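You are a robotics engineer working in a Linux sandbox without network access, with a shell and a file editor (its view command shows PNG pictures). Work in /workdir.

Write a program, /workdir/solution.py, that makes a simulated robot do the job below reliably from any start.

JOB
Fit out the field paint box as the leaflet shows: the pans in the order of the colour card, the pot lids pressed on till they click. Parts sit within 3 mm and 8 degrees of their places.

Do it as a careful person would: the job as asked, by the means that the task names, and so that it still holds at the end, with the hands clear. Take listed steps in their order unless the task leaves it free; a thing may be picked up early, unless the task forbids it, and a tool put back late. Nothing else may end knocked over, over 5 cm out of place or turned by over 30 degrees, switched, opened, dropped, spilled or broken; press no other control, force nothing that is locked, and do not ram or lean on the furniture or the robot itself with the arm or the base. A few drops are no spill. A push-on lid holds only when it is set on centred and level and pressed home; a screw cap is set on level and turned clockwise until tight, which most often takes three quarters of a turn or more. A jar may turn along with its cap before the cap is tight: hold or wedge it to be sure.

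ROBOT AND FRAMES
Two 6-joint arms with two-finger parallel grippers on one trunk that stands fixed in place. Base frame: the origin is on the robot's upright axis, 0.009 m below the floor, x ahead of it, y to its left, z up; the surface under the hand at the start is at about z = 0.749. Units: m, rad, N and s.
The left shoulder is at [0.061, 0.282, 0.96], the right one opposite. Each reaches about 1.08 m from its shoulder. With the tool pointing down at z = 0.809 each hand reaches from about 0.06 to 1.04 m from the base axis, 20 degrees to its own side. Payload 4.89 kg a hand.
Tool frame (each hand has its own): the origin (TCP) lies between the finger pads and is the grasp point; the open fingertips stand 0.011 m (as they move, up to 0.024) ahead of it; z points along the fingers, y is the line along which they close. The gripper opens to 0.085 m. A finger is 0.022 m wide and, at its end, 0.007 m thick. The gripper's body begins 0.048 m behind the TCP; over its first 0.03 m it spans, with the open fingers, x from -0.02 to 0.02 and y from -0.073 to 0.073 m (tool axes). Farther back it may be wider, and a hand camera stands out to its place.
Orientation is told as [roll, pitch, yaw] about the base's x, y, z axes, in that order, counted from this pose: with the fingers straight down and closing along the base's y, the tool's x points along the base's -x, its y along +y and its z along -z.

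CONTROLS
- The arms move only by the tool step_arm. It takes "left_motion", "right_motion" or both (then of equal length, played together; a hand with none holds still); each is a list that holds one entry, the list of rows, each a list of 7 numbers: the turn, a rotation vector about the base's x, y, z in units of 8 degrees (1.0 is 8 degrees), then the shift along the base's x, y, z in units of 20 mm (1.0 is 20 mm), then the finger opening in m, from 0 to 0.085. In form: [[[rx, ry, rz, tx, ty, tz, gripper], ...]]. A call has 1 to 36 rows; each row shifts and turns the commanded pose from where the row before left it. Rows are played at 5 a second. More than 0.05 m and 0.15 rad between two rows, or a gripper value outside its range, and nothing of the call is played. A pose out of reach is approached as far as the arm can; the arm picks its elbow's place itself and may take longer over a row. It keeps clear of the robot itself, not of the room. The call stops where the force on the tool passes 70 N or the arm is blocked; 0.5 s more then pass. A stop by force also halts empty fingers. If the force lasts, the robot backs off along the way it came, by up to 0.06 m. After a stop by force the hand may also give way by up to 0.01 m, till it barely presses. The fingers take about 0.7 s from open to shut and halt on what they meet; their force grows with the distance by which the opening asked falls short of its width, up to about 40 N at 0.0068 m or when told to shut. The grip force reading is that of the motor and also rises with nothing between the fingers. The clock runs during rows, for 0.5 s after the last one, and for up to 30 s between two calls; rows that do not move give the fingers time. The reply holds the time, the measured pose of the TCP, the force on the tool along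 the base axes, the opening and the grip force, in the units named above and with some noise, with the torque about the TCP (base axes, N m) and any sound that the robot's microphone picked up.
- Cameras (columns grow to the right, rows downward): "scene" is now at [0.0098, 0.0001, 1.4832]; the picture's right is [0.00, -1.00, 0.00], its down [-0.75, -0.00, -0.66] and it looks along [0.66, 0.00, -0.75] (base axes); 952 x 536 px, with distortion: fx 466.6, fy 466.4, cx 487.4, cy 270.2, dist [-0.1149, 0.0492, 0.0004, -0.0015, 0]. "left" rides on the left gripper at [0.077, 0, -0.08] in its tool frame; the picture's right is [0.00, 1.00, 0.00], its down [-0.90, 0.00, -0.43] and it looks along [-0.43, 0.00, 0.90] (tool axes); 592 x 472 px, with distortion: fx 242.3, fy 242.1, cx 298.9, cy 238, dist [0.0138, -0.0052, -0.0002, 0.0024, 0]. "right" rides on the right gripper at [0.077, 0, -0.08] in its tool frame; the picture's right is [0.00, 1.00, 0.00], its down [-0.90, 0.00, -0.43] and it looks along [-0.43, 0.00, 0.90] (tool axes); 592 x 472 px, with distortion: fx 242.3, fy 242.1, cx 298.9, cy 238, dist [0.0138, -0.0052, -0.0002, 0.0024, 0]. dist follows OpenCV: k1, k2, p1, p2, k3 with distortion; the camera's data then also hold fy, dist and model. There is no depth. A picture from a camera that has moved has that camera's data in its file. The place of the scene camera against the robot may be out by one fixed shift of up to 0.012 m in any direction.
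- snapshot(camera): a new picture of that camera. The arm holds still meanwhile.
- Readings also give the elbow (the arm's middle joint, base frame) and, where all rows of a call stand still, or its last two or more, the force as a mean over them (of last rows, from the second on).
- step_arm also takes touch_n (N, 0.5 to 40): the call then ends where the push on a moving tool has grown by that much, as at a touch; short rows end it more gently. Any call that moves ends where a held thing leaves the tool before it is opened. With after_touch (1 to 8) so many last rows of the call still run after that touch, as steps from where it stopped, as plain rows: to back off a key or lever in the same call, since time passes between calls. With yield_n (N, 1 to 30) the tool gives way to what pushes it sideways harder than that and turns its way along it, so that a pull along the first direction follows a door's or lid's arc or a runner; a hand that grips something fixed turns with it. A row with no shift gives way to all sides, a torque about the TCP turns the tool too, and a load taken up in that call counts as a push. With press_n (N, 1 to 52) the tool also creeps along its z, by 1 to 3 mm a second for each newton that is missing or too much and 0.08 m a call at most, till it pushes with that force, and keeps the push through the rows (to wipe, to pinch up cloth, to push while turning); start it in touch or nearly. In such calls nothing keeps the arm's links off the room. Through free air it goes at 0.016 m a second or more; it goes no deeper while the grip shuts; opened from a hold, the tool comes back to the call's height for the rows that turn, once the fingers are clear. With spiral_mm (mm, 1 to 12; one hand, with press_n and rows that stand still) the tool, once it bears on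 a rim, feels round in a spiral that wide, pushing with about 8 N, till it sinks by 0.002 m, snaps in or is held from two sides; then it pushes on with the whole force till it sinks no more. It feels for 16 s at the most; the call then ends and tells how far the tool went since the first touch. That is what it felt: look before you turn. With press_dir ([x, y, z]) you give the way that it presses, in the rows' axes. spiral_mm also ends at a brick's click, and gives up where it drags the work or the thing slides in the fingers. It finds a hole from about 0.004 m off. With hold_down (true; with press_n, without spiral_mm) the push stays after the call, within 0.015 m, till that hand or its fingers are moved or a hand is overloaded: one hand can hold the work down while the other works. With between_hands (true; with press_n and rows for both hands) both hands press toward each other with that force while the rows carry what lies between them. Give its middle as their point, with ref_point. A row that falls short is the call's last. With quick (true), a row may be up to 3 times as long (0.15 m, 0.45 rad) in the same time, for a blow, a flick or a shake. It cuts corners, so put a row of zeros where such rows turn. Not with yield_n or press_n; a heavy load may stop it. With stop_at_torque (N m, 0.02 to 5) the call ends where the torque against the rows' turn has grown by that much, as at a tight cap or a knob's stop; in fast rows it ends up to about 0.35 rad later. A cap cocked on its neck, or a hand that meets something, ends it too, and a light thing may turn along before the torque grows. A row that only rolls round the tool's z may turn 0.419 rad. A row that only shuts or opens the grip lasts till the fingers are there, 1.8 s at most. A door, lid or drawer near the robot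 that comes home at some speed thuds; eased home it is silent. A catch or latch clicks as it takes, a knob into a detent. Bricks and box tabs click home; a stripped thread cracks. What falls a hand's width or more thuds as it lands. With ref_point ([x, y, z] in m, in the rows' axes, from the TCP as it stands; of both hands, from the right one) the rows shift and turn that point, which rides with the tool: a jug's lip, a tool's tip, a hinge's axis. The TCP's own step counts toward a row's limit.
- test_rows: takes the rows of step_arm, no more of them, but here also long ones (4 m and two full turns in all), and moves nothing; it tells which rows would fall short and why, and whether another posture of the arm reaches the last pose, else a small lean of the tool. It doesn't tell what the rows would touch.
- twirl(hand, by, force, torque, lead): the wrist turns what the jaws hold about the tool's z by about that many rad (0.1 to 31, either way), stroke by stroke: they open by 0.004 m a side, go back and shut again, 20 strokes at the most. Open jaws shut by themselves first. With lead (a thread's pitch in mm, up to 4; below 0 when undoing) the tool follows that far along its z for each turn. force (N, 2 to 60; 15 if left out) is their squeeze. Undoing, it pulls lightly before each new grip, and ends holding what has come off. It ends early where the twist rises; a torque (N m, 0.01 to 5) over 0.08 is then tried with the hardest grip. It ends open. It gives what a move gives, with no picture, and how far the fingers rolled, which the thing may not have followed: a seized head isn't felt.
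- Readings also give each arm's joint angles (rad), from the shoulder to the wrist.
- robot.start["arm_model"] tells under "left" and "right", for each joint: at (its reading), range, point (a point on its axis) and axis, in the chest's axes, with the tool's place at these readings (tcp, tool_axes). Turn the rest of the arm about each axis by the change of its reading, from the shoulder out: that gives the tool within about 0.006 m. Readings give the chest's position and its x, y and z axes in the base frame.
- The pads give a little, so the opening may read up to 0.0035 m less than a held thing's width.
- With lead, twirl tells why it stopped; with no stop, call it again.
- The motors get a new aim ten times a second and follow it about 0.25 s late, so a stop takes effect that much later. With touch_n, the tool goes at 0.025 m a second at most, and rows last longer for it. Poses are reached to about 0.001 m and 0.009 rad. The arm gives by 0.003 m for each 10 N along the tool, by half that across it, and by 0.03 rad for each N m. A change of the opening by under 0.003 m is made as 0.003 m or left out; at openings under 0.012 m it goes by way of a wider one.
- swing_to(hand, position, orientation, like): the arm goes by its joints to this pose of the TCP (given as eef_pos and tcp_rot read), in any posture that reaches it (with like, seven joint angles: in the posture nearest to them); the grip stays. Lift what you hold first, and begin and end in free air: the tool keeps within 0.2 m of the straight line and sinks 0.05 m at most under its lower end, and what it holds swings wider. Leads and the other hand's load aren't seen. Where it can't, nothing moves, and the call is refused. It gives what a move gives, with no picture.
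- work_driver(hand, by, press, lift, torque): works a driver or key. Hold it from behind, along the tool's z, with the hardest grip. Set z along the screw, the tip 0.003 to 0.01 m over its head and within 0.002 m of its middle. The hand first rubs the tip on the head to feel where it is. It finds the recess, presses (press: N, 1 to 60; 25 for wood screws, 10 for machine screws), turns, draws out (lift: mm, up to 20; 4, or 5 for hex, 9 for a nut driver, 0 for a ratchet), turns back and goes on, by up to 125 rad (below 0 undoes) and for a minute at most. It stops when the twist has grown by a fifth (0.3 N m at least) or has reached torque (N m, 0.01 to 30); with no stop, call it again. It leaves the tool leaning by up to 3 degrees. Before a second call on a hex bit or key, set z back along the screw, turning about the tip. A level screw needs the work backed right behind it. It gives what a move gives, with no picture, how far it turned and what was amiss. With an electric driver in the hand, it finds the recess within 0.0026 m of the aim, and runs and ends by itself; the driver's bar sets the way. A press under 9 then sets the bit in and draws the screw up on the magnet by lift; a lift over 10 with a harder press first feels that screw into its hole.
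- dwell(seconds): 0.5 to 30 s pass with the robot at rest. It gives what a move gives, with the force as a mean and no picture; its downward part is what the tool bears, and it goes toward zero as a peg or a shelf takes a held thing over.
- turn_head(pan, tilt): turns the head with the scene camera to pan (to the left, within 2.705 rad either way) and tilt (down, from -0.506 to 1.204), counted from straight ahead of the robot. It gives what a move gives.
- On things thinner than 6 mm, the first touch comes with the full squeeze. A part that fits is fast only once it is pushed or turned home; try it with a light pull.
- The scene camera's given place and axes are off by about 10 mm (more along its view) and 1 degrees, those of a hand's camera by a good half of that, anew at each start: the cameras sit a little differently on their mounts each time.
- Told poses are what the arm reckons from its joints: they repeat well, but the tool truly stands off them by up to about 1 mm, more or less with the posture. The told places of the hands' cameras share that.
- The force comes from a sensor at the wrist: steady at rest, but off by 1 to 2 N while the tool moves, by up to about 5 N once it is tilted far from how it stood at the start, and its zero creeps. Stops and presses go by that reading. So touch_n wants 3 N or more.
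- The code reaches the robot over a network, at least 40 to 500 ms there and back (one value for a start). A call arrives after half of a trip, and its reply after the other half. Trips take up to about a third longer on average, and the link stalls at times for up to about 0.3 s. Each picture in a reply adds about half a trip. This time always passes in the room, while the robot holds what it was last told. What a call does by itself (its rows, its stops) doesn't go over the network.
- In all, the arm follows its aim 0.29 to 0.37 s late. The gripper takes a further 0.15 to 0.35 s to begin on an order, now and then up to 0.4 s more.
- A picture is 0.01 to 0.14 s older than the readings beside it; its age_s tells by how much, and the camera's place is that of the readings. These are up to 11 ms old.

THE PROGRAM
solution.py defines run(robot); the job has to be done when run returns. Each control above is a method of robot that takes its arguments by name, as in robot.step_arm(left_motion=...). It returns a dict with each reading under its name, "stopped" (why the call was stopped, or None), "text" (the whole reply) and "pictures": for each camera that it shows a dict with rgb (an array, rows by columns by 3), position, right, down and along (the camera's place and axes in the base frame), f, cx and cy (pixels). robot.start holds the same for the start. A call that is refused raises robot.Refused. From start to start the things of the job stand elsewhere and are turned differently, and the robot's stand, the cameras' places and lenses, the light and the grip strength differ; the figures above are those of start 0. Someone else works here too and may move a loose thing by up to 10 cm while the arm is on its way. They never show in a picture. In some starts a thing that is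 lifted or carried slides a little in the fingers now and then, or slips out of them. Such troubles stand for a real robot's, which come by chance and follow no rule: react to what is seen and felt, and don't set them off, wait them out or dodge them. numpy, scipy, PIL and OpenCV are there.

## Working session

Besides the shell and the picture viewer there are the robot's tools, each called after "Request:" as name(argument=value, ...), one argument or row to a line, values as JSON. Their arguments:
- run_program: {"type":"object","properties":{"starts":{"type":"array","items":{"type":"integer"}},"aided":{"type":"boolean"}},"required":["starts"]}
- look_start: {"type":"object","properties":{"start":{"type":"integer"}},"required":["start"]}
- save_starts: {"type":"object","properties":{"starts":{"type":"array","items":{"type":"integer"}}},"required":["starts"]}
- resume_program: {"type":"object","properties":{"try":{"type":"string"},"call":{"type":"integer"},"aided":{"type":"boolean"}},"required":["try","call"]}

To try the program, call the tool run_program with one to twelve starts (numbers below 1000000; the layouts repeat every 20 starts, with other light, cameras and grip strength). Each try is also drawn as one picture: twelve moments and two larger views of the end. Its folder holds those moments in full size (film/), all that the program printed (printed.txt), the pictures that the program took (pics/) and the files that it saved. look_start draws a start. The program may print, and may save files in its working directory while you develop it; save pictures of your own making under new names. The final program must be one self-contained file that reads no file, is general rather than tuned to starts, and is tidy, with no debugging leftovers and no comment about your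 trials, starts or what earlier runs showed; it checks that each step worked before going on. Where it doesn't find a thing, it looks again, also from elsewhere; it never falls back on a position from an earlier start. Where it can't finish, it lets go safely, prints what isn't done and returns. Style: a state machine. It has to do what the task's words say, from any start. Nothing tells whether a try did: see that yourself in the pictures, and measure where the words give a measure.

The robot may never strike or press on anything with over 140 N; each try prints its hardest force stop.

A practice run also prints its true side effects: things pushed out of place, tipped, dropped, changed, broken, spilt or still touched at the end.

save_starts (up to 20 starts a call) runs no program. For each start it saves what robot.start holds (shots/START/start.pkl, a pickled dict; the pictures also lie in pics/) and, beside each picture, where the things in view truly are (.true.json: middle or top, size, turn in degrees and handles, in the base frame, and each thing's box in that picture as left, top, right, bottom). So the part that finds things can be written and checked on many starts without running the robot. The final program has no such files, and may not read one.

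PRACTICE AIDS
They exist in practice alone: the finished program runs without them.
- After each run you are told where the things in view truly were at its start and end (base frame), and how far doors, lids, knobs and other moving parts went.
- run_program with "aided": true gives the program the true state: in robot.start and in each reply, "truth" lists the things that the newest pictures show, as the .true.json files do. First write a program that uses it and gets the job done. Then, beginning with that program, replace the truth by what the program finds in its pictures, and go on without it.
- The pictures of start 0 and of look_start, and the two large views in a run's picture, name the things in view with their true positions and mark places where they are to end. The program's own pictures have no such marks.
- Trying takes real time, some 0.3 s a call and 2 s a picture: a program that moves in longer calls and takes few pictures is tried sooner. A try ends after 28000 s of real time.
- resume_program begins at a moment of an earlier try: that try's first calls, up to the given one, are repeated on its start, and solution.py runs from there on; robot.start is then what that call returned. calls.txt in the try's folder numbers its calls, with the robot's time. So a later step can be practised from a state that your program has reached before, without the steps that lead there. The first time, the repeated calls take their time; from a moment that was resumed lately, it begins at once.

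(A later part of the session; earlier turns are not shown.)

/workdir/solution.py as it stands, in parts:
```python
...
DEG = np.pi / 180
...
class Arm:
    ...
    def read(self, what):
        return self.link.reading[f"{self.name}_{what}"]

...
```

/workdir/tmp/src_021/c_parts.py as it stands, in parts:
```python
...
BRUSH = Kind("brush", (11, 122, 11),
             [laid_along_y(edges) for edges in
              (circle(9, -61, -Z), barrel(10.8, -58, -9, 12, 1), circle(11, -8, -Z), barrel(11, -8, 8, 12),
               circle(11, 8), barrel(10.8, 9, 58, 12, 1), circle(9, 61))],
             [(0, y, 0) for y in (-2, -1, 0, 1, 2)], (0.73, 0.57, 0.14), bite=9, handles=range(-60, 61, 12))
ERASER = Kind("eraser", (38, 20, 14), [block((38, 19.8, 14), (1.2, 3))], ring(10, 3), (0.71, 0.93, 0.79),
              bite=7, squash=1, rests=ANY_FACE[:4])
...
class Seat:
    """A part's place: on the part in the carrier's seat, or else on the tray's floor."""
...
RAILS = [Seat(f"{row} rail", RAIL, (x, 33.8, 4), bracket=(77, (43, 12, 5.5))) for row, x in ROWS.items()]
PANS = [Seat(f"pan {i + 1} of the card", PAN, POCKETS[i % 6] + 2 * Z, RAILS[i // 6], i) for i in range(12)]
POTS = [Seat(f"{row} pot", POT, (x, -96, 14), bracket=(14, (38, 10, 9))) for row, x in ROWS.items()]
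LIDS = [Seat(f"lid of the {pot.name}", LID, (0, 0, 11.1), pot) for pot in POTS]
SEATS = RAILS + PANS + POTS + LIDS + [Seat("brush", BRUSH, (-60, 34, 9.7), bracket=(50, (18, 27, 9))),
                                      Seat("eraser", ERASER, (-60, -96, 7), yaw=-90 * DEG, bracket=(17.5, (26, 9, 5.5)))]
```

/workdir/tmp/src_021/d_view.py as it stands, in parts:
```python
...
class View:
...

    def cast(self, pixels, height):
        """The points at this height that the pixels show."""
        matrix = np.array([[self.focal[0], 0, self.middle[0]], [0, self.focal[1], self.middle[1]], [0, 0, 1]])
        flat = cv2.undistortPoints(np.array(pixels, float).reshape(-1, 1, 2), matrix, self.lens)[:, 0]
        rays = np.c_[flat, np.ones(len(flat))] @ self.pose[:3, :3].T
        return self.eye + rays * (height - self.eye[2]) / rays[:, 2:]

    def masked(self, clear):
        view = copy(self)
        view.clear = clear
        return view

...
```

```bash
cd /workdir && cat src/f_arm.py src/g_plan.py
```

```text
# ---------------------------------------------------------------- arms

DOWN = frame(np.diag([-1.0, 1.0, -1.0]))
NARROW = 0.013
WIDE = 0.085


class Setback(Exception):
    """A step did not work out."""


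def pointing(yaw, pitch=0.0):
    """The tool pointing down. A positive pitch lifts the camera's side of the hand."""
    return turn(y=pitch, z=yaw) @ DOWN


def fingertip(opening):
    """How far the fingertips stand ahead of the TCP."""
    return float(np.interp(opening, [0, 0.019, 0.030, 0.045, 0.060, 0.085],
                           [0.0242, 0.0242, 0.0237, 0.0221, 0.0194, 0.011]))


def hand_bodies(opening):
    """The hand as blocks of eight corners in the tool frame, the two pads first."""
    tip, gap = fingertip(opening) / MM, opening / 2 / MM

    def wedge(front, back):
        return np.vstack([corners((-x, y0), (x, y1)) @ np.eye(2, 3) + z * Z for x, y0, y1, z in (front, back)])

    finger = [wedge((11, gap, gap + 7, tip), (11, gap, gap + 8, tip - 38)),
              wedge((7, gap + 7, gap + 11, tip - 3), (8, gap + 7, gap + 17, tip - 38)),
              wedge((13, gap + 3, gap + 19, tip - 38), (20, gap - 2, gap + 31, tip - 54)),
              wedge((20, gap - 2, gap + 31, tip - 54), (20, 5, gap * 0.3 + 61, -62))]
    bodies = [body * [1, side, 1] for body in finger for side in (1, -1)]
    bodies += [wedge((20, -30, 30, -48), (38, -40, 40, -78))]
    return [body * MM for body in bodies]


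WRIST_BODIES = [corners(low, high) * MM for low, high in [
    ((65, -15, -110), (100, 15, -73)), ((-65, -20, -135), (38, 20, -80)), ((-45, -45, -300), (45, 45, -110))]]


def forearm_end(tool, side):
    """Where the forearm joins the wrist. It runs on the outer side of the hand."""
    wrist = carry(tool, -0.242 * Z)
    span = wrist[:2] - (0.06, 0.42 * side)
    ahead = spoke(np.arctan2(span[1], span[0]) + side * np.arcsin(min(1, 0.134 / np.linalg.norm(span))))
    left = np.cross(Z, ahead)
    return wrist + 0.1 * unit(np.cross(left, tool[:3, 2])) + 0.127 * side * left


class Link:
    """The line to the robot, with its latest readings."""

    def __init__(self, robot):
        self.robot, self.reading = robot, robot.start
        self.clicked = False

    def call(self, control, **arguments):
        try:
            reply = getattr(self.robot, control)(**arguments)
        except self.robot.Refused as refusal:
            raise Setback(f"{control} was refused: {refusal}") from refusal
        if "t" in reply:
            self.reading = {**self.reading, **reply}
        self.clicked |= any(sound in str(reply.get("heard")) for sound in ("click", "snap"))
        return reply

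    def picture(self, camera):
        return self.call("snapshot", camera=camera)["pictures"][camera]


class Arm:
    """One arm with its gripper and camera."""

    def __init__(self, link, name):
        self.link, self.name = link, name
        self.side = 1 if name == "left" else -1
        self.aim = self.pose
        self.opening = min(self.width, WIDE)
        self.told_mount = inverse(self.pose) @ View(link.reading["pictures"][name]).told
        self.correction, self.calibrated = np.eye(4), False

    def read(self, what):
        return self.link.reading[f"{self.name}_{what}"]

    @property
    def pose(self):
        return shift(*self.read("eef_pos")) @ turn(*self.read("tcp_rot")) @ DOWN

    @property
    def width(self):
        return self.read("gripper_width")

    @property
    def grips(self):
        """Whether something keeps the fingers from closing as far as they were told."""
        return self.width > self.opening + 1.2 * MM

    def look(self):
        view = View(self.link.picture(self.name), self.correction)
        return view.behind(carry(self.pose, hand_bodies(self.width)), margin=3)

    def viewpoint(self, point, yaw, pitch, range_):
        """The tool pose from which the point shows at this range, clear of the fingers."""
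        camera = pointing(yaw, pitch) @ self.told_mount @ self.correction @ turn(x=12 * DEG)
        return shift(*(point - carry(camera, range_ * Z))) @ pointing(yaw, pitch)

    def rows(self, path, pace, spin):
        """Rows along straight lines through the poses. The wrist turns through the front, never the back."""
        rows, last = [], self.aim
        for goal in path:
            start = last
            yaw, swing = heading(start), heading(goal) - heading(start)
            lean = turn(z=-yaw) @ frame(start[:3, :3])
            bend = untwist(inverse(lean) @ turn(z=-heading(goal)) @ frame(goal[:3, :3]))
            count = int(max(distance(start, goal) / pace, (abs(swing) + np.linalg.norm(bend)) / spin)) + 1
            for share in np.arange(1, count + 1) / count:
                pose = turn(z=yaw + share * swing) @ lean @ twist(share * bend)
                pose[:3, 3] = start[:3, 3] + share * (goal[:3, 3] - start[:3, 3])
                rotation = Rotation.from_matrix(pose[:3, :3] @ last[:3, :3].T).as_rotvec()
                rows.append(np.r_[rotation / (8 * DEG), (pose[:3, 3] - last[:3, 3]) / 0.02, self.opening].tolist())
                last = pose
        return rows

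    def still(self, count):
        return [[0.0] * 6 + [self.opening]] * count

    def reaches(self, *path):
        try:
            reply = self.link.call("test_rows", **{f"{self.name}_motion": [self.rows(path, 1.0, 0.8)]})
        except Setback:
            return False
        return "fall short" not in reply["text"]

    def play(self, rows, **options):
        for first in range(0, len(rows), 36):
            reply = self.link.call("step_arm", **{f"{self.name}_motion": [rows[first:first + 36]]}, **options)
            if reply["stopped"]:
                break
        return reply

    def move(self, *path, pace=0.045, touch=None):
        """Goes through the poses. With touch (N) it halts at a contact, and tells whether it did."""
        reply = self.play(self.rows(path, pace, 0.14) + self.still(2), **({"touch_n": touch} if touch else {}))
        if reply["stopped"] or distance(path[-1], self.pose) > 1.5 * MM or angle(path[-1], self.pose) > DEG:
            self.aim = self.pose
        else:
            # The arm settles a little off its aim, and the aim drifts: split the difference.
            self.aim = path[-1] @ twist(untwist(inverse(path[-1]) @ self.pose) / 2)
        if reply["stopped"] and (not touch or "left the tool" in reply["stopped"]):
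            raise Setback(f"the {self.name} arm {reply['stopped']}")
        return bool(reply["stopped"])

    def grip(self, opening):
        self.opening = float(np.clip(opening, 0, WIDE))
        self.play(self.still(3))

    def press(self, force, **options):
        """Pushes along the fingers. The aim then lies ahead of the tool by as much as the arm gives."""
        self.play(self.still(8), press_n=force, **options)
        self.aim = self.pose @ shift(z=0.3 * MM * force)


# ---------------------------------------------------------------- choosing a grasp

@dataclass(eq=False)
class Grasp:
    """A way to take a part."""
    tool: np.ndarray  # in the part's frame
    width: float
    opening: float
    cost: float
    square: bool      # whether the part can go into its seat like this


@cache
def hand_points(opening):
    shares = np.einsum("ia,jb,kc->ijkabc", *[np.linspace([1, 0], [0, 1], n) for n in (8, 5, 3)])
    return np.vstack([shares.reshape(-1, 8) @ body for body in hand_bodies(opening) + WRIST_BODIES])


def awkwardness(tool):
    """What speaks against this orientation of the hand; infinite if the camera or the wrist comes too low."""
    lean = np.arccos(-tool[2, 2].clip(-1, 1))
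    if lean > 61 * DEG or tool[2, 0] < np.sin(-37 * DEG) or abs(heading(tool)) > 150 * DEG:
        return np.inf
    return (lean / (40 * DEG)) ** 2 + (heading(tool) / (110 * DEG)) ** 4


def crowding(bench, part, tool, opening):
    """What speaks against the hand standing here; large if it would touch something."""
    points = carry(tool, hand_points(round(opening, 4)))
    others = [other.block for other in bench.parts(part) if distance(other.pose, tool) < 0.2]
    leaflet = slab(bench.mat @ shift(0.205) @ turn(y=22 * DEG), (0, -400, -20), (300, 400, 300))  # wherever it stands

    def lack(blocks, wanted):
        return max(0.0, wanted - gaps(points, blocks).min() / MM)

    return (4 * lack(bench.fixtures(), 1.9) ** 2 + 0.7 * lack(others, 3) ** 2 + 0.5 * lack(bench.brackets(), 1) ** 2
            + 15 * np.log1p((lack([leaflet], 10) / 27) ** 2))


def purchase(kind, axes):
    """The width that the fingers take with the tool in these axes, and where their tips go from the part's middle."""
    sine, cosine, crosswise = axes[2, 0], -axes[2, 2], abs(axes[1, 1]) > 0.5
    if kind is LID:  # the pads meet it on a line through its middle, so a slanting pad takes it with a corner
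        return kind.size[0], shift(16 * MM * sine * cosine, 0, kind.bite - kind.size[2] / 2)
    if kind is RAIL and crosswise and cosine > 0.99:  # by the wall between its middle pockets
        return 5.9 * MM, shift(z=-0.5 * MM)
    top = kind.size[2] / 2 + abs(sine) * 11 * MM if kind in LONG else kind.depth(inverse(axes))
    return kind.size[int(crosswise)], shift(z=kind.bite - top + (2 * MM if abs(sine * cosine) > 0.1 else 0))


def grasps(bench, part):
    """The ways to take a part where it lies, the best first."""
    kind, found = part.kind, []
    spins = range(0, 360, 15 if kind is LID else 90)
    slants = [slant for slant in range(-180, 180, 5) if slant % 90 in (0, 20, 35, 45, 55, 70)]
    for spin, slant, handle in itertools.product(spins, slants, kind.handles):
        axes = turn(slant * DEG, 0, spin * DEG) @ pointing(90 * DEG)
        (width, tips), cost = purchase(kind, axes), awkwardness(part.pose @ axes)
        if width > WIDE or np.isinf(cost) or slant and handle:
            continue
        square = slant == 0 and abs(handle) < 30 and (kind is RAIL or spin % round(kind.period / DEG) == 0)
        cost += abs(handle) / 10 + (12 if width < 10 * MM else 0)
        options = []
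        for shallower, margin in itertools.product((0, 1.5, 3), (9, 5)):
            tool = shift(y=handle * MM) @ axes @ tips @ shift(z=-shallower * MM - fingertip(width))
            opening = width + margin * MM
            extra = 0.25 * shallower ** 2 + 0.15 * (9 - margin) + crowding(bench, part, part.pose @ tool, opening)
            options.append(Grasp(tool, width, opening, cost + extra, square))
        found.append(min(options, key=lambda grasp: grasp.cost))
    return sorted(found, key=lambda grasp: grasp.cost)


def free_spots(bench, part, side):
    """Bare places on one side of the mat where a hand works at ease, the best first. A long part lies along y."""
    size = part.kind.size
    reach = max(0.0, size[1] - 40 * MM) / 2
    radius = np.linalg.norm(size - 2 * reach * Y) / 2
    border = (radius + reach * Y) / MM + 5
    spots = carry(bench.mat, grid(MAT[0] + border, MAT[1] - border, 10).reshape(-1, 3) * MM)
    blocks = [other.block for other in bench.parts(part)] + [slab(bench.box, *BOX)]
    room = np.min([gaps(spots + y * Y, blocks) for y in {-reach, -reach / 3, reach / 3, reach}], axis=0) - radius
    cost = np.linalg.norm(spots[:, :2] - (0.58, 0.25 * side), axis=1) + 8 * np.maximum(0, 30 * MM - room)
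    chosen = []
    for i in np.argsort(cost):
        if room[i] > 0 and len(chosen) < 3 and all(np.linalg.norm(spots[i] - spot) > 0.06 for spot in chosen):
            chosen.append(spots[i])
    return chosen


def landings(bench, part, grasp, side):
    """Poses in which a part, so held, can be put on the mat, with their costs.

    Upright is best. On its side, it is best taken up again if its top faces the middle of the mat."""
    found = []
    for spot, rest in itertools.product(free_spots(bench, part, side), part.kind.rests):
        held = rest @ grasp.tool
        for yaw in (90, -90, 45, -45, 0) if abs(held[2, 1]) < 0.1 else ():
            pose = shift(*spot + part.kind.depth(rest) * Z) @ turn(z=yaw * DEG - heading(held)) @ rest
            tool = pose @ grasp.tool
            if np.isfinite(cost := awkwardness(tool)) and (part.kind not in LONG or abs(pose[1, 1]) > 0.9):
                cost += 8 * tilt(rest) / (90 * DEG) + 1.5 * side * pose[1, 2]
                cost += 5 * np.linalg.norm(carry(tool, -0.15 * Z)[:2] - (0.58, 0.2 * side))
                found.append((cost + crowding(bench, part, tool, grasp.width + 6 * MM), pose))
    return sorted(found, key=lambda landing: landing[0])


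def drawn_back(bench, tool):
    """The tool, moved back along the fingers till it passes over everything."""
    lowest = carry(tool, hand_points(NARROW))[:, 2].min()
    return tool @ shift(z=-max(45 * MM, (bench.ceiling - lowest) / -tool[2, 2]))
```

```bash
cd /workdir && cat -n src/h_job.py | sed -n 1,330p
```

```text
     1	# ---------------------------------------------------------------- the job
     2	
     3	class State(Enum):
     4	    FIND_BOX = auto()
     5	    SURVEY = auto()
     6	    SEARCH = auto()
     7	    CHOOSE = auto()
     8	    PLAN = auto()
     9	    PICK = auto()
    10	    SET_ASIDE = auto()
    11	    INSERT = auto()
    12	    PRESS_LID = auto()
    13	    CHECK = auto()
    14	    RECOVER = auto()
    15	    INSPECT = auto()
    16	    FINISH = auto()
    17	    DONE = auto()
    18	
    19	
    20	class Job:
    21	    """The state machine. Each state has a method of its name, which returns the next state."""
    22	    TRIES = 8      # at one seat
    23	    DETOURS = 16   # with parts that are tipped over or in the way
    24	    SURVEYS = 5    # for what is missing
    25	    SETBACKS = 40  # in all
    26	
    27	    def __init__(self, robot):
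    28	        self.link = Link(robot)
    29	        self.arms = [Arm(self.link, "left"), Arm(self.link, "right")]
    30	        self.arm = self.arms[0]
    31	        self.bench = self.first_sight = self.mat_on_box = None
    32	        self.seat = self.part = self.grasp = self.landing = self.lost_at = None
    33	        self.hold = None    # the pose of the part in the tool's frame, while it is held
    34	        self.askew = False  # whether it has left that pose for one that is not known
    35	        self.box_lost = False
    36	        self.card = [[] for _ in PATCHES]
    37	        self.tries = Counter()
    38	        self.pressed, self.given_up = set(), set()
    39	        self.misgrasps = []  # poses of the tool in which it failed to take a part
    40	
    41	    def run(self):
    42	        state = State.FIND_BOX
    43	        while state is not State.DONE:
    44	            try:
    45	                state = getattr(self, state.name.lower())()
    46	            except Setback as setback:
    47	                print(f"{state.name}: {setback}")
    48	                self.tries["setback"] += 1
    49	                hopeless = state is State.FIND_BOX or self.tries["setback"] > self.SETBACKS
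    50	                state = State.DONE if state is State.FINISH else State.FINISH if hopeless else State.RECOVER
    51	        undone = [seat.name for seat in SEATS if not self.bench or seat not in self.bench.seated]
    52	        print("Not done: " + ", ".join(undone) if undone else "The paint box is fitted out.")
    53	
    54	    # ---- moving about
    55	
    56	    def park(self, arm):
    57	        arm.opening = NARROW
    58	        middle, height = self.bench.mat[1:3, 3] + (0, 0.255) if self.bench else (0.0, arm.pose[2, 3])
    59	        arm.move(shift(0.5, middle + 0.38 * arm.side, height) @ DOWN)
    60	
    61	    def use(self, arm):
    62	        if arm is not self.arm:
    63	            self.park(self.arm)
    64	        self.arm = arm
    65	
    66	    def arms_for(self, place):
    67	        """Both arms, the one on the side of this place first."""
    68	        return self.arms if carry(inverse(self.bench.mat), place)[1] > 0 else self.arms[::-1]
    69	
    70	    def can_go(self, *path):
    71	        """Whether the arm in use reaches these poses, with its forearm staying over the table."""
    72	        ends = carry(inverse(self.bench.mat), [forearm_end(tool, self.arm.side) for tool in path])
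    73	        return abs(ends[:, 1]).max() < ELBOW_ROOM and self.arm.reaches(*path)
    74	
    75	    def aloft(self, tool):
    76	        """The tool, raised till the hand and what it holds pass over everything."""
    77	        lowest = carry(tool, hand_points(NARROW))[:, 2].min()
    78	        if self.hold is not None:
    79	            kind, pose = self.part.kind, tool @ self.hold
    80	            lowest = min(lowest, pose[2, 3] - (np.linalg.norm(kind.size) / 2 if self.askew else kind.depth(pose)))
    81	        return shift(z=max(0.0, self.bench.ceiling - lowest)) @ tool
    82	
    83	    def rise(self):
    84	        self.arm.move(self.aloft(self.arm.aim), pace=0.02)
    85	
    86	    def draw_back(self):
    87	        self.arm.move(drawn_back(self.bench, self.arm.aim), pace=0.02)
    88	
    89	    # ---- seeing
    90	
    91	    def look_at(self, place, yaw=0, pitch=10, range_=0.22):
    92	        """A list of one view of the place, or of none if the hand cannot get there."""
    93	        for more in (0, -10, 15, 30, -25):
    94	            tool = self.arm.viewpoint(place, heading(self.bench.mat) + yaw * DEG, (pitch + more) * DEG, range_)
    95	            if crowding(self.bench, None, tool, NARROW) < 2 and self.can_go(tool):
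    96	                self.arm.opening = NARROW
    97	                self.arm.move(tool)
    98	                return [self.arm.look()]
    99	        return []
   100	
   101	    def look_around(self, place, range_=0.19):
   102	        """Views of a place from all around; from nearer the mat's middle, where the hand cannot get above it."""
   103	        views = []
   104	        for x, y in ((-1, -1), (1, -1), (1, 1), (-1, 1)):
   105	            for inward in (0, 0.06, 0.12):
   106	                aim = place + np.array([x, y, 0]) * 0.05 + unit(self.bench.mat[:3, 3] - place) * inward
   107	                if seen := self.look_at(aim, -25 * y, range_=range_):
   108	                    views += seen
   109	                    break
   110	        return views
   111	
   112	    def find_box(self):
   113	        """Finds the box roughly, with the head's camera."""
   114	        for arm in self.arms:
   115	            self.park(arm)
   116	            arm.calibrated = False
   117	        pan, nod = self.link.robot.start["head pan, tilt"]
   118	        for left, down in ((0, 0), (0, 0.2), (0.35, 0), (-0.35, 0), (0, -0.25)):
   119	            if left or down:
   120	                self.link.call("turn_head", pan=pan + left, tilt=min(nod + down, 1.2))
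   121	            box = spot_box(View(self.link.picture("scene")), shift(0.55, 0, 0.755), 0.3, [0],
   122	                           np.arange(-44, 45, 2) * DEG, self.bench.seated if self.bench else [])
   123	            if box is not None:
   124	                box = squared(box, Z)
   125	                if self.bench is None:
   126	                    self.bench, self.first_sight = Bench(box), box
   127	                self.bench.box, self.box_lost = box, False
   128	                self.mat_on_box = inverse(box) @ self.first_sight @ MAT_ON_BOX
   129	                self.mat_on_box[2, 3] = MAT_ON_BOX[2, 3]
   130	                return State.SURVEY
   131	        raise Setback("the box is not to be seen")
   132	
   133	    def calibration_views(self):
   134	        """Looks at the box from several sides, to learn where it is and how this hand's camera sits."""
   135	        bench, views, boxes = self.bench, [], []
   136	        for yaw, pitch, range_, x in ((0, 0, 0.27, 70), (50, -12, 0.18, 100), (90, 20, 0.19, 70),
   137	                                      (-90, 20, 0.19, 70), (-50, -12, 0.18, 100)):
   138	            for view in self.look_at(carry(bench.box, x * MM * X), yaw, pitch, range_):
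   139	                span, heights = (0.03, np.arange(-1, 2) * 0.005) if views else (0.12, np.arange(-4, 5) * 0.01)
   140	                box = spot_box(view, bench.box, span, heights, np.arange(-4, 5, 2) * DEG, bench.seated)
   141	                if box is not None:
   142	                    bench.box = bench.box if views else squared(box, Z)
   143	                    views.append(view)
   144	                    boxes.append(box)
   145	        self.calibrate(views, boxes)
   146	        return views
   147	
   148	    def calibrate(self, views, boxes):
   149	        if len(views) < 3 or (result := calibrate(views, boxes)) is None:
   150	            self.box_lost = True
   151	            raise Setback(f"the {self.arm.name} hand's camera does not see the box where it was")
   152	        self.arm.correction, self.bench.box = result
   153	        self.bench.mat = self.bench.box @ self.mat_on_box
   154	        note("calibrated", self.bench.box[:3, 3] * 1000, heading(self.bench.box) / DEG)
   155	
   156	    def recalibrate(self, views):
   157	        """Refines the calibration by all views that show the box, and reads the colour card in them."""
   158	        bench = self.bench
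   159	        boxes = [fit(BOX_EDGES, bench.box, [view], doubt(bench.box, [2] * 3, [0.3] * 3)) for view in views]
   160	        good = [agreement(BOX_EDGES, box, [view])[0] > 0.6 for view, box in zip(views, boxes)]
   161	        self.calibrate(*(list(itertools.compress(items, good)) for items in (views, boxes)))
   162	        for view in views:
   163	            view.pose = view.told @ self.arm.correction
   164	        for tints, patch in zip(self.card, PATCHES):
   165	            tints += bench.tints(itertools.compress(views, good), carry(bench.box, (patch + ring(16, 0)) * MM))
   166	        self.arm.calibrated = True
   167	
   168	    def sight_box(self, views):
   169	        """The pose of the box as these views show it, which evens out what the arm's reckoning is off by."""
   170	        bench = self.bench
   171	        views = [view.behind([part.body for part in bench.parts()]) for view in views]
   172	        box = fit(BOX_EDGES, bench.box, views, doubt(bench.box, (2, 2, 0.5), (0.2, 0.2, 0.4)), (7, 4, 2.5, 1.5, 1.5))
   173	        share, length = agreement(BOX_EDGES, box, views)
   174	        note("box", share, length, (box - bench.box)[:3, 3] * 1000)
   175	        if share < 0.72 and length > 300:
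   176	            self.box_lost = True
   177	            raise Setback("the box is not where it was")
   178	        if distance(box, bench.box) > 3 * MM and length > 300:
   179	            bench.box = squared(box, Z)
   180	        return box
   181	
   182	    def sight_seat(self, view):
   183	        """Where the seat lies from the hand. A tilt that the box seems to have is truly the hand's."""
   184	        pose, hand = self.sight_box([view]) @ self.seat.pose, self.arm.pose[:3, 3]
   185	        return squared(frame(pose[:3, :3], hand), Z) @ shift(*-carry(inverse(pose), hand))
   186	
   187	    def take_stock(self, views, places, thorough):
   188	        """Forgets the loose parts that are no longer where they were, and finds those that are missing."""
   189	        bench = self.bench
   190	        for part in list(bench.loose):
   191	            near = best_views(bench.unhidden(views, part), part.place)
   192	            if len(near) > 1 and refit(part.kind, part.pose, near).share < SURE - 0.15:
   193	                note("forgot", part.kind.name, carry(inverse(bench.box), part.place) * 1000)
   194	                bench.loose.remove(part)
   195	        found = find_parts(bench, views, places, thorough)
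   196	        for part in found: note("found", part.kind.name, part.share, carry(inverse(bench.box), part.place) * 1000, tilt(part.pose) / DEG)
   197	        bench.loose += found
   198	
   199	    def survey(self):
   200	        """Each hand looks over its half of the table; from other sides each time, and then into the box too."""
   201	        bench, again = self.bench, self.tries["survey"]
   202	        self.tries["survey"] += 1
   203	        for arm in self.arms:
   204	            self.use(arm)
   205	            views = [] if arm.calibrated else self.calibration_views()
   206	            for i, y in enumerate((30, 160, 290, 420) if again else (170, 365)):
   207	                for x in (-170, -30, 110)[::-1 if i % 2 else 1]:
   208	                    views += self.look_at(carry(bench.mat, np.array([x, y * arm.side, 0]) * MM),
   209	                                          (0, 35, -35, 70, -70)[again % 5])
   210	            if not arm.calibrated:
   211	                self.recalibrate(views)
   212	            self.sight_box(views)
   213	            tiles = grid((-0.245, -0.015), (0.27, 0.56) if again else (0.2, 0.47), TILE).reshape(-1, 3)
   214	            places = carry(bench.mat, tiles * [1, arm.side, 1])
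   215	            outside = gaps(places + 5 * MM * Z, [slab(bench.box, *BOX)]) > 0
   216	            self.take_stock(views, places if again else places[outside], thorough=again > 1)
   217	        return State.CHOOSE
   218	
   219	    def search(self):
   220	        """Looks around the place where a part was lost."""
   221	        self.use(self.arms_for(self.lost_at)[0])
   222	        middle = np.r_[self.lost_at[:2], self.bench.mat[2, 3]]
   223	        views = self.look_around(middle, range_=0.21)
   224	        self.sight_box(views)
   225	        tiles = grid((-0.15, -0.15), (0.151, 0.151), TILE).reshape(-1, 3)
   226	        self.take_stock(views, middle + tiles[np.linalg.norm(tiles, axis=1) < 0.14], thorough=True)
   227	        return State.CHOOSE
   228	
   229	    def find_top(self, part):
   230	        """Settles which way a pan or a lid on its side faces, by a look at each of the two faces in question."""
   231	        self.use(self.arms_for(part.place)[0])
   232	        views = [view for far in (0.08, -0.08) for view in self.look_at(carry(part.pose, far * Z), range_=0.17)]
   233	        kind, views = part.kind, self.bench.unhidden(views, part)
   234	        poses = [kind.settled(refit(kind, part.pose @ turn(x=x), views, lean=4).pose) for x in (0, np.pi)]
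   235	        hollow = kind.edges[kind.edges[:, CONTRAST] > 0]
   236	        note("top", [agreement(hollow, pose, views) for pose in poses])
   237	        part.pose = max(poses, key=lambda pose: evidence(*agreement(hollow, pose, views)))
   238	
   239	    def seen_in(self, seat, views, box, **doubts):
   240	        """The seat's part if the views show it sitting right in the box at this pose, else None."""
   241	        due = Part(seat.kind, box @ seat.pose)
   242	        views = self.bench.unhidden(views, due, self.part, seat, seat.carrier)
   243	        seen = refit(seat.kind, due.pose, views, reach=2.5, **doubts)
   244	        seen.tints = self.bench.tints(views, seen.skin)
   245	        note("sits", seat.name, len(views), seen.share, untwist(inverse(due.pose) @ seen.pose) * np.repeat([1000, 1 / DEG], 3))
   246	        return seen if seen.share > 0.6 and seen.is_at(due.pose) else None
   247	
   248	    # ---- deciding
   249	
   250	    def colour_seats(self, pans, seats):
   251	        """Which of these pans belongs in which of these seats, by the colour card."""
   252	        pans = [pan for pan in pans if pan.tints]
   253	        costs = [unlikeness(pan.tints, self.card[seat.patch]) ** 2 for seat in seats for pan in pans]
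   254	        return {seats[i]: pans[j] for i, j in zip(*linear_sum_assignment(np.reshape(costs, (len(seats), len(pans)))))}
   255	
   256	    def part_for(self, seat):
   257	        parts = [part for part in self.bench.loose if part.kind is seat.kind]
   258	        if seat.kind is PAN:
   259	            return self.colour_seats(parts, [other for other in PANS if other not in self.bench.seated]).get(seat)
   260	        return min(parts, key=lambda part: distance(part.pose, self.bench.fitted(seat).pose), default=None)
   261	
   262	    def choose(self):
   263	        """Takes up the leaflet's next step. What is tipped over or in the way is first set upright on the mat."""
   264	        bench = self.bench
   265	        self.part = None
   266	        seat = next((seat for seat in bench.open_seats() if seat not in self.given_up), None)
   267	        if seat is None:
   268	            return State.INSPECT
   269	        if not any(map(bench.missing, KINDS)):
   270	            self.tries["survey"] = 1
   271	        if bench.missing(seat.kind) and self.tries["survey"] < self.SURVEYS:
   272	            return State.SURVEY
   273	        due, part = bench.fitted(seat), self.part_for(seat)
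   274	        for other in bench.loose:
   275	            in_the_way = gaps(carry(other.pose, other.kind.edges[:, POINT]), [due.block]).min() < 2 * MM
   276	            if other is not part and in_the_way or other.kind is seat.kind and not other.upright:
   277	                if self.tries["detour"] < self.DETOURS:
   278	                    self.tries["detour"] += 1
   279	                    self.seat, self.part = None, other
   280	                    return State.PLAN
   281	        self.tries[seat] += 1
   282	        if part is None or self.tries[seat] > self.TRIES:
   283	            self.given_up.add(seat)
   284	            return State.CHOOSE
   285	        self.seat, self.part = seat, part
   286	        return State.PLAN if not part.is_at(due.pose) else State.PRESS_LID if seat.kind is LID else State.CHECK
   287	
   288	    def ways(self):
   289	        """The ways to move the part, the best first: a hand, a grasp, and a landing on the mat or None."""
   290	        bench, part, queue = self.bench, self.part, []
   291	        for grasp, (rank, arm) in itertools.product(grasps(bench, part), enumerate(self.arms_for(part.place))):
   292	            tool = part.pose @ grasp.tool
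   293	            failures = sum(distance(tool, past) < 10 * MM and angle(tool, past) < 10 * DEG for past in self.misgrasps)
   294	            cost = grasp.cost + 3 * failures + rank * (1 + 30 * abs(carry(inverse(bench.mat), part.place)[1]))
   295	            queue.append((cost + 4, arm, grasp, ...))
   296	            if grasp.square and self.seat:
   297	                queue.append((cost, arm, grasp, None))
   298	        while queue := sorted((way for way in queue if way[0] < 70), key=lambda way: way[0]):
   299	            cost, arm, grasp, landing = queue.pop(0)
   300	            if landing is ...:  # landings are worked out only when their turn comes
   301	                queue += [(cost + more, arm, grasp, pose) for more, pose in landings(bench, part, grasp, arm.side)[:6]]
   302	            else:
   303	                note("way", cost, grasp.cost, landing is not None and tilt(landing) / DEG)
   304	                yield arm, grasp, landing
   305	
   306	    def plan(self):
   307	        """Picks the hand and the grasp. A part that cannot go straight to its seat goes by way of the mat."""
   308	        bench, part, out_of_reach = self.bench, self.part, set()
   309	        if part.kind in (PAN, LID) and abs(part.pose[2, 2]) < 0.5:
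   310	            self.find_top(part)
   311	        for arm, grasp, landing in self.ways():
   312	            if (arm, grasp) in out_of_reach:
   313	                continue
   314	            self.use(arm)
   315	            tool = part.pose @ grasp.tool
   316	            path = [drawn_back(bench, tool), tool]
   317	            if not self.can_go(*path):
   318	                out_of_reach.add((arm, grasp))
   319	            elif landing is None or self.can_go(*path, shift(z=0.05) @ landing @ grasp.tool, landing @ grasp.tool):
   320	                self.grasp, self.landing = grasp, landing
   321	                note("plan", self.seat and self.seat.name, arm.name, "yaw", heading(tool) / DEG, "lean", 180 - tilt(tool) / DEG, "aside" if landing is not None else "", len(out_of_reach))
   322	                return State.PICK
   323	        raise Setback(f"no hand can take the {part.kind.name}")
   324	
   325	    # ---- handling
   326	
   327	    def pick(self):
   328	        bench, arm, part, grasp = self.bench, self.arm, self.part, self.grasp
   329	        arm.opening = grasp.opening
   330	        arm.move(drawn_back(bench, part.pose @ grasp.tool))
```

```bash
cd /workdir && cat -n src/h_job.py | sed -n 330,700p; cat dev/log.py; cat dev/s.py
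```

```text
   330	        arm.move(drawn_back(bench, part.pose @ grasp.tool))
   331	        views = bench.unhidden([arm.look()], part)
   332	        seen = refit(part.kind, part.pose, views, rise=0.3, lean=0.5)
   333	        note("pre", seen.share, (seen.place - part.place) * 1000, angle(seen.pose, part.pose) / DEG)
   334	        if seen.share < 0.6 or distance(seen.pose, part.pose) > 5 * MM:
   335	            raise Setback(f"the {part.kind.name} is not where it was")
   336	        part.pose = part.kind.settled(seen.pose) if part.kind is not BRUSH else seen.pose
   337	        if part.kind is PAN and self.landing is None:
   338	            part.tints += bench.tints(views, part.skin)
   339	            if self.part_for(self.seat) is not part:
   340	                return State.CHOOSE
   341	        tool = part.pose @ grasp.tool
   342	        self.misgrasps.append(tool)
   343	        if arm.move(tool @ shift(z=-25 * MM), tool, pace=5 * MM, touch=6):
   344	            note("touched", distance(arm.pose, tool) * 1000)
   345	            if distance(arm.pose, tool) > 2.5 * MM:
   346	                raise Setback(f"the fingers met something on their way to the {part.kind.name}")
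   347	            arm.move(arm.pose @ shift(z=-1.5 * MM))
   348	        arm.grip(grasp.width - 4 * MM - 2 * part.kind.squash)
   349	        note("gripped", (arm.width - grasp.width) * 1000, arm.read("gripper_force"), arm.read("contact_force"), (arm.pose - tool)[:3, 3] * 1000)
   350	        if abs(arm.width - grasp.width) > 2.8 * MM:
   351	            arm.grip(grasp.opening)
   352	            raise Setback(f"the fingers did not close on the {part.kind.name}")
   353	        self.hold = inverse(arm.pose) @ part.pose
   354	        self.hold[1, 3] = 0.0
   355	        self.askew = self.link.clicked = False
   356	        self.rise()
   357	        self.check_grip()
   358	        self.misgrasps.pop()
   359	        return State.INSERT if self.landing is None else State.SET_ASIDE
   360	
   361	    def check_grip(self):
   362	        if not self.arm.grips:
   363	            raise Setback(f"the {self.part.kind.name} is no longer in the fingers")
   364	
   365	    def bring_over(self, pose):
   366	        """Carries the part to above a pose, and sees how it now sits in the fingers. Returns that view."""
   367	        arm, part = self.arm, self.part
   368	        arm.move(self.aloft(pose @ inverse(self.hold)), pace=0.025)
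   369	        self.check_grip()
   370	        view = arm.look()
   371	        seen = in_fingers(part.kind, arm.pose, self.hold, view)
   372	        note("in hand", seen.share, untwist(inverse(arm.pose) @ seen.pose @ inverse(frame(self.hold[:3, :3]))) * np.repeat([1000, 1 / DEG], 3) - np.r_[self.hold[:3, 3] * 1000, 0, 0, 0])
   373	        if seen.share > 0.55:
   374	            self.hold = inverse(arm.pose) @ seen.pose
   375	        part.pose, self.askew = arm.pose @ self.hold, seen.share < 0.5
   376	        return view
   377	
   378	    def above(self, pose):
   379	        """How far the held part is above a pose."""
   380	        return (self.arm.pose @ self.hold - pose)[2, 3]
   381	
   382	    def lower(self, pose, beyond):
   383	        """Lowers the held part to the pose and on by beyond, till it bears."""
   384	        tool = pose @ inverse(self.hold)
   385	        if not self.arm.move(shift(z=20 * MM) @ tool, shift(z=10 * MM) @ tool, pace=5 * MM, touch=6):
   386	            self.arm.move(shift(z=-beyond) @ tool, pace=1 * MM, touch=5)
   387	        note("lowered", (self.arm.pose @ self.hold - pose)[:3, 3] * 1000, self.arm.read("contact_force"), bool(self.link.reading["stopped"]))
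   388	
   389	    def let_go(self):
   390	        self.part.pose, self.hold = self.arm.pose @ self.hold, None
   391	        self.arm.grip(self.grasp.width + 4 * MM)
   392	
   393	    def put_down(self):
   394	        """Lowers what the hand holds till it bears, right where it is, and lets go."""
   395	        if self.arm.grips:
   396	            drop = self.above(self.bench.mat) + 10 * MM
   397	            self.arm.move(shift(z=-drop) @ self.arm.aim, pace=2 * MM, touch=4)
   398	        self.let_go()
   399	
   400	    def set_aside(self):
   401	        bench, part = self.bench, self.part
   402	        self.bring_over(self.landing)
   403	        self.lower(self.landing, 5 * MM)
   404	        self.let_go()
   405	        self.draw_back()
   406	        views = bench.unhidden(self.look_around(part.place), part)
   407	        seen = reread(part.kind, self.landing, views)
   408	        note("aside", seen.share, (seen.place - self.landing[:3, 3]) * 1000)
   409	        if seen.share < SURE:
   410	            raise Setback(f"the {part.kind.name} did not stay as it was put down")
   411	        part.pose = part.kind.settled(seen.pose)
   412	        if part.shows_paint:
   413	            part.tints += bench.tints(views, part.skin)
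   414	        return State.FIND_BOX if self.box_lost else State.CHOOSE
   415	
   416	    def insert(self):
   417	        arm, seat, kind = self.arm, self.seat, self.part.kind
   418	        goal = self.bench.fitted(seat).pose
   419	        for yaw in (60, -60):
   420	            self.hold = kind.twin(self.hold, inverse(pointing(yaw * DEG)))
   421	            if self.can_go(shift(z=0.04) @ goal @ inverse(self.hold), goal @ inverse(self.hold)):
   422	                break
   423	        leeway = (3.5 if kind is LID else 1.5) * MM  # a lid stands proud till it is pressed
   424	        for attempt in range(4):
   425	            view = self.bring_over(goal)
   426	            if self.askew:
   427	                raise Setback(f"the {kind.name} sits askew in the fingers")
   428	            goal = self.sight_seat(view)
   429	            self.lower(goal, 3 * MM)
   430	            if 0 < (excess := self.above(goal) - leeway) < 6 * MM:
   431	                easing = {"spiral_mm": 3} if attempt % 2 and excess > 1.5 * MM else {"yield_n": 2}
   432	                arm.press(10, **easing)
   433	                note("nudge", easing, (arm.pose @ self.hold - goal)[:3, 3] * 1000, arm.read("contact_force"))
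   434	            self.check_grip()
   435	            if self.above(goal) < leeway:
   436	                self.pressed.discard(seat)
   437	                self.let_go()
   438	                self.draw_back()
   439	                return State.PRESS_LID if kind is LID else State.CHECK
   440	            self.rise()
   441	        raise Setback(f"the {seat.name} does not go in")
   442	
   443	    def press_lid(self):
   444	        """Presses on the lid's middle with shut fingers, harder and harder till it clicks."""
   445	        arm, bench = self.arm, self.bench
   446	        on_top = shift(z=LID.size[2] / 2 + fingertip(0)) @ pointing(heading(arm.pose))
   447	        tool = shift(*bench.fitted(self.seat).place) @ on_top
   448	        arm.opening = 0.0
   449	        arm.move(drawn_back(bench, tool))
   450	        if not (self.link.clicked or self.seat in self.pressed):
   451	            tool = shift(*self.sight_seat(arm.look())[:3, 3]) @ on_top
   452	            if arm.move(shift(z=10 * MM) @ tool, pace=5 * MM, touch=5):
   453	                raise Setback("something lies on the lid")
   454	            arm.move(shift(z=-2 * MM) @ tool, pace=1 * MM, touch=4)
   455	            note("lid touch", (arm.pose - tool)[:3, 3] * 1000, arm.read("contact_force"))
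   456	            if (arm.pose - tool)[2, 3] > 4.5 * MM:
   457	                raise Setback("the lid does not lie flat on its pot")
   458	            for force in (20, 32, 43, 52):
   459	                if not self.link.clicked:
   460	                    arm.press(force)
   461	                    note("press", force, (arm.pose - tool)[:3, 3] * 1000, arm.read("contact_force"), self.link.clicked)
   462	                if (arm.pose - tool)[2, 3] < -2.7 * MM:
   463	                    raise Setback("the lid is not on its pot")
   464	        if self.link.clicked:
   465	            self.pressed.add(self.seat)
   466	            self.link.clicked = False
   467	        arm.move(drawn_back(bench, tool), pace=0.02)
   468	        if self.seat not in self.pressed:
   469	            raise Setback("the lid did not click")
   470	        return State.CHECK
   471	
   472	    def check(self):
   473	        """Sees that the part sits right: by one look from where the hand is, and in doubt from all around."""
   474	        bench, seat = self.bench, self.seat
   475	        views = [self.arm.look()]
   476	        if not self.seen_in(seat, views, self.sight_box(views)):
   477	            views = self.look_around(bench.fitted(seat).place, range_=0.17)
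   478	            if not self.seen_in(seat, views, self.sight_box(views), rise=2, lean=5):
   479	                raise Setback(f"the {seat.name} does not sit right")
   480	        bench.loose.remove(self.part)
   481	        bench.seated.append(seat)
   482	        return State.CHOOSE
   483	
   484	    def recover(self):
   485	        """Puts down what is held, gets clear, and looks anew for what was lost."""
   486	        bench, arm, part = self.bench, self.arm, self.part
   487	        if self.hold is not None and arm.grips and self.landing is None:
   488	            self.rise()
   489	            self.grasp.tool = inverse(self.hold)
   490	            for _, landing in landings(bench, part, self.grasp, arm.side):
   491	                if self.can_go(shift(z=0.05) @ landing @ self.grasp.tool, landing @ self.grasp.tool):
   492	                    self.landing = landing
   493	                    return State.SET_ASIDE
   494	        if self.hold is not None:
   495	            self.put_down()
   496	        self.rise()
   497	        if part in bench.loose:
   498	            bench.loose.remove(part)
   499	            self.lost_at, self.part = part.place, None
   500	            return State.FIND_BOX if self.box_lost else State.SEARCH
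   501	        return State.FIND_BOX if self.box_lost else State.CHOOSE
   502	
   503	    def inspect(self):
   504	        """Looks over the filled box. What does not sit right or has the wrong colour is done again."""
   505	        bench = self.bench
   506	        views = [view for y in (34, -80) for view in self.look_around(carry(bench.box, y * MM * Y))]
   507	        box = self.sight_box(views)
   508	        carriers = [seat.carrier for seat in bench.seated]  # they sit right if what they carry does
   509	        parts = {seat: self.seen_in(seat, views, box, rise=2, lean=5) for seat in bench.seated if seat not in carriers}
   510	        pans = {seat: part for seat, part in parts.items() if part and part.kind is PAN and part.tints}
   511	        due = self.colour_seats(pans.values(), list(pans))
   512	        amiss = [seat for seat, part in parts.items() if part is None or due.get(seat, part) is not part]
   513	        for seat in amiss:
   514	            print(f"INSPECT: the {seat.name} is not as it should be")
   515	            bench.seated.remove(seat)
   516	        self.tries["inspection"] += 1
   517	        if amiss and self.tries["inspection"] < 4:
   518	            self.lost_at = bench.fitted(amiss[0]).place
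   519	            return State.SEARCH
   520	        return State.FINISH
   521	
   522	    def finish(self):
   523	        if self.hold is not None:
   524	            self.put_down()
   525	        if self.bench:
   526	            self.rise()
   527	        for arm in self.arms:
   528	            self.park(arm)
   529	        return State.DONE
   530	
   531	
   532	def run(robot):
   533	    Job(robot).run()


import pickle as _pickle, time as _time
_N=[0]; _nf=[]
def _fmt(a):
    if isinstance(a,(np.ndarray,list,tuple)): return '['+' '.join(_fmt(b) for b in a)+']'
    return f'{a:.2f}' if isinstance(a,(float,np.floating)) else str(a)
def note(*a):
    if not _nf: _nf.append(open('notes.txt','w'))
    _nf[0].write(f'{_N[0]} '+' '.join(map(_fmt,a))+'\n'); _nf[0].flush()
_print=print
_SB=[0]
def print(*a):
    note('##',*a); _print(*a)
    if str(a[0]).split(':')[0].isupper():
        _SB[0]+=1
        if _SB[0]>_MAXSETBACKS: raise _Stop()
class _Log:
    def __init__(self, robot):
        self._r=robot; self.Refused=robot.Refused; self.start=robot.start
        self._f=open('log.pkl','wb'); self._put('start',{},robot.start)
    def _put(self,name,kw,rep):
        if isinstance(rep,dict) and rep.get('pictures'):
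            rep=dict(rep,pictures={c:dict(p,rgb=None) for c,p in rep['pictures'].items()})
        _pickle.dump((name,kw,rep),self._f); self._f.flush()
    def __getattr__(self,name):
        def call(**kw):
            _N[0]+=1
            if _N[0]>_MAXCALLS: raise _Stop()
            try: rep=getattr(self._r,name)(**kw)
            except self.Refused as e:
                self._put(name,kw,str(e)); raise
            if name=='snapshot' and _J: _dump(_J[0])
            self._put(name,kw,rep); return rep
        return call
_J=[]; _ji=Job.__init__; _sf=[]
def _init(self,robot): _ji(self,robot); _J.append(self)
Job.__init__=_init
def _dump(j):
    import sys
    if not _sf: _sf.append(open('states.pkl','wb'))
    f=sys._getframe(); st=[]
    while f: st.append(f.f_code.co_name); f=f.f_back
    b=j.bench
    if b is None: return
    _pickle.dump(dict(n=_N[0],stack=st[4:9],corr={a.name:a.correction for a in j.arms},box=b.box,mat=b.mat,loose=[(p.kind.name,p.pose,p.share,p.tints) for p in b.loose],
        seated=[s.name for s in b.seated],seat=j.seat and j.seat.name,part=b.loose.index(j.part) if j.part in b.loose else None,hold=j.hold,landing=j.landing,card=j.card),_sf[0]); _sf[0].flush()
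class _Stop(BaseException): pass
_run=run
def run(robot):
    t=_time.time(); c=_time.process_time()
    try: _run(_Log(robot))
    except _Stop: print('cut')
    print('real',round(_time.time()-t),'cpu',round(_time.process_time()-c))
"""s.py runprefix : anomalies and stats; also tmp/a.png with the end views"""
import sys,glob,re,numpy as np,collections,cv2,os
np.set_printoptions(suppress=True,linewidth=170,precision=2)
ST=collections.defaultdict(list); ims=[]
for d in sorted(glob.glob(f'/workdir/runs/{sys.argv[1]}*')):
    print('==',d.split('/')[-1]); kind=None; last=None
    for l in open(d+'/notes.txt'):
        l=l.rstrip(); w=l.split()
        if len(w)<2 or not w[0].isdigit(): continue
        v=[float(x) for x in re.findall(r'-?\d+\.\d+',l)]; k=w[1]; odd=True
        if k=='plan':
            kind=next((x for x in ('lid','pan','rail','pot','brush','eraser') if x in w),'other'); odd='aside' in w or v[1]>1; aside='aside' in w
        elif k=='found': odd=int(w[0])>75 or v[0]<(0.88 if w[2] not in('pot','brush') else 0.8) or v[4]>1
        elif k=='way': odd=v[0]>20
        elif k=='calibrated': odd=int(w[0])>75
        elif k=='pre': odd=v[0]<0.7 or max(map(abs,v[1:4]))>1.3; ST['pre '+kind].append(v)
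        elif k=='gripped': odd=abs(v[0])>1.1 or v[1]<12 or max(map(abs,v[2:5]))>4.5 or max(map(abs,v[5:]))>1.7
        elif k=='in': odd=v[0]<0.68 or max(map(abs,v[1:4]))>1.6 or abs(v[5])>1.5; ST['in '+kind].append(v)
        elif k=='box': odd=v[0]<0.75 or max(map(abs,v[2:]))>1.3
        elif k=='lowered':
            odd=max(map(abs,v[:2]))>1.3 or not -2<v[2]<(3.5 if kind=='lid' else 1.5)
            if not aside: ST['low '+kind].append(v[:3])
        elif k=='sits':
            kk=next(x for x in ('lid','pan','rail','pot','brush','eraser') if x in w); nv=int(re.search(r' (\d) \d\.\d\d ',l)[1])
            odd=v[0]<0.7 or max(map(abs,v[1:4]))>1.5 or max(map(abs,v[4:]))>3.5; ST[f'sits{min(nv,2)} '+kk].append(v)
        elif k=='lid': odd=False; ST['lid touch'].append(v[:3])
        elif k=='press':
            odd=False
            if 'True' in l: ST['click'].append([float(w[2])]+v)
        if odd: print('  ',l.split('; the comm')[0][:170])
    p=sorted(glob.glob(d+'/pics/*.png'),key=lambda p:int(os.path.basename(p).split('_')[0]))[-4]
    im=np.ascontiguousarray(cv2.imread(p)[::-1,::-1]); im=cv2.resize(im[150:,60:540],None,fx=1.3,fy=1.3,interpolation=cv2.INTER_CUBIC); cv2.putText(im,d.split('/')[-1],(5,20),0,.7,(0,255,255),2); ims.append(im)
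if 'stats' in sys.argv:
    for k in sorted(ST): a=np.array(ST[k]); print(k,len(a),'mean',a.mean(0),'sd',a.std(0),'min0',a[:,0].min())
c=min(3,len(ims)) if len(ims)!=4 else 2; ims+=[ims[0]*0]*(-len(ims)%c)
cv2.imwrite('/workdir/tmp/a.png',np.vstack([np.hstack(ims[i:i+c]) for i in range(0,len(ims),c)]))
```

```bash
cd /workdir && python3 - <<'E'
import re
p='src/d_view.py'; s=open(p).read()
a=s.index('    def cast('); b=s.index('    def masked(')
s=s[:a]+s[b:]; open(p,'w').write(s)
p='src/c_parts.py'; s=open(p).read()
a=s.index('SEATS = RAILS'); b=s.index('\n\n',a)
s=s[:a]+'''TOOLS = [Seat("brush", BRUSH, (-60, 34, 9.7), bracket=(50, (18, 27, 9))),
         Seat("eraser", ERASER, (-60, -96, 7), yaw=-90 * DEG, bracket=(17.5, (26, 9, 5.5)))]
SEATS = RAILS + PANS + POTS + LIDS + TOOLS'''+s[b:]
open(p,'w').write(s)
E
tail -8 src/c_parts.py; ./build.sh final; python3 dev/lint.py; awk 'length>120' solution.py; ./build.sh
```

```text
PANS = [Seat(f"pan {i + 1} of the card", PAN, POCKETS[i % 6] + 2 * Z, RAILS[i // 6], i) for i in range(12)]
POTS = [Seat(f"{row} pot", POT, (x, -96, 14), bracket=(14, (38, 10, 9))) for row, x in ROWS.items()]
LIDS = [Seat(f"lid of the {pot.name}", LID, (0, 0, 11.1), pot) for pot in POTS]
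TOOLS = [Seat("brush", BRUSH, (-60, 34, 9.7), bracket=(50, (18, 27, 9))),
         Seat("eraser", ERASER, (-60, -96, 7), yaw=-90 * DEG, bracket=(17.5, (26, 9, 5.5)))]
SEATS = RAILS + PANS + POTS + LIDS + TOOLS


1600 solution.py
unused local recalibrate tints
unused local recalibrate tints
undefined set()
1672 solution.py
```

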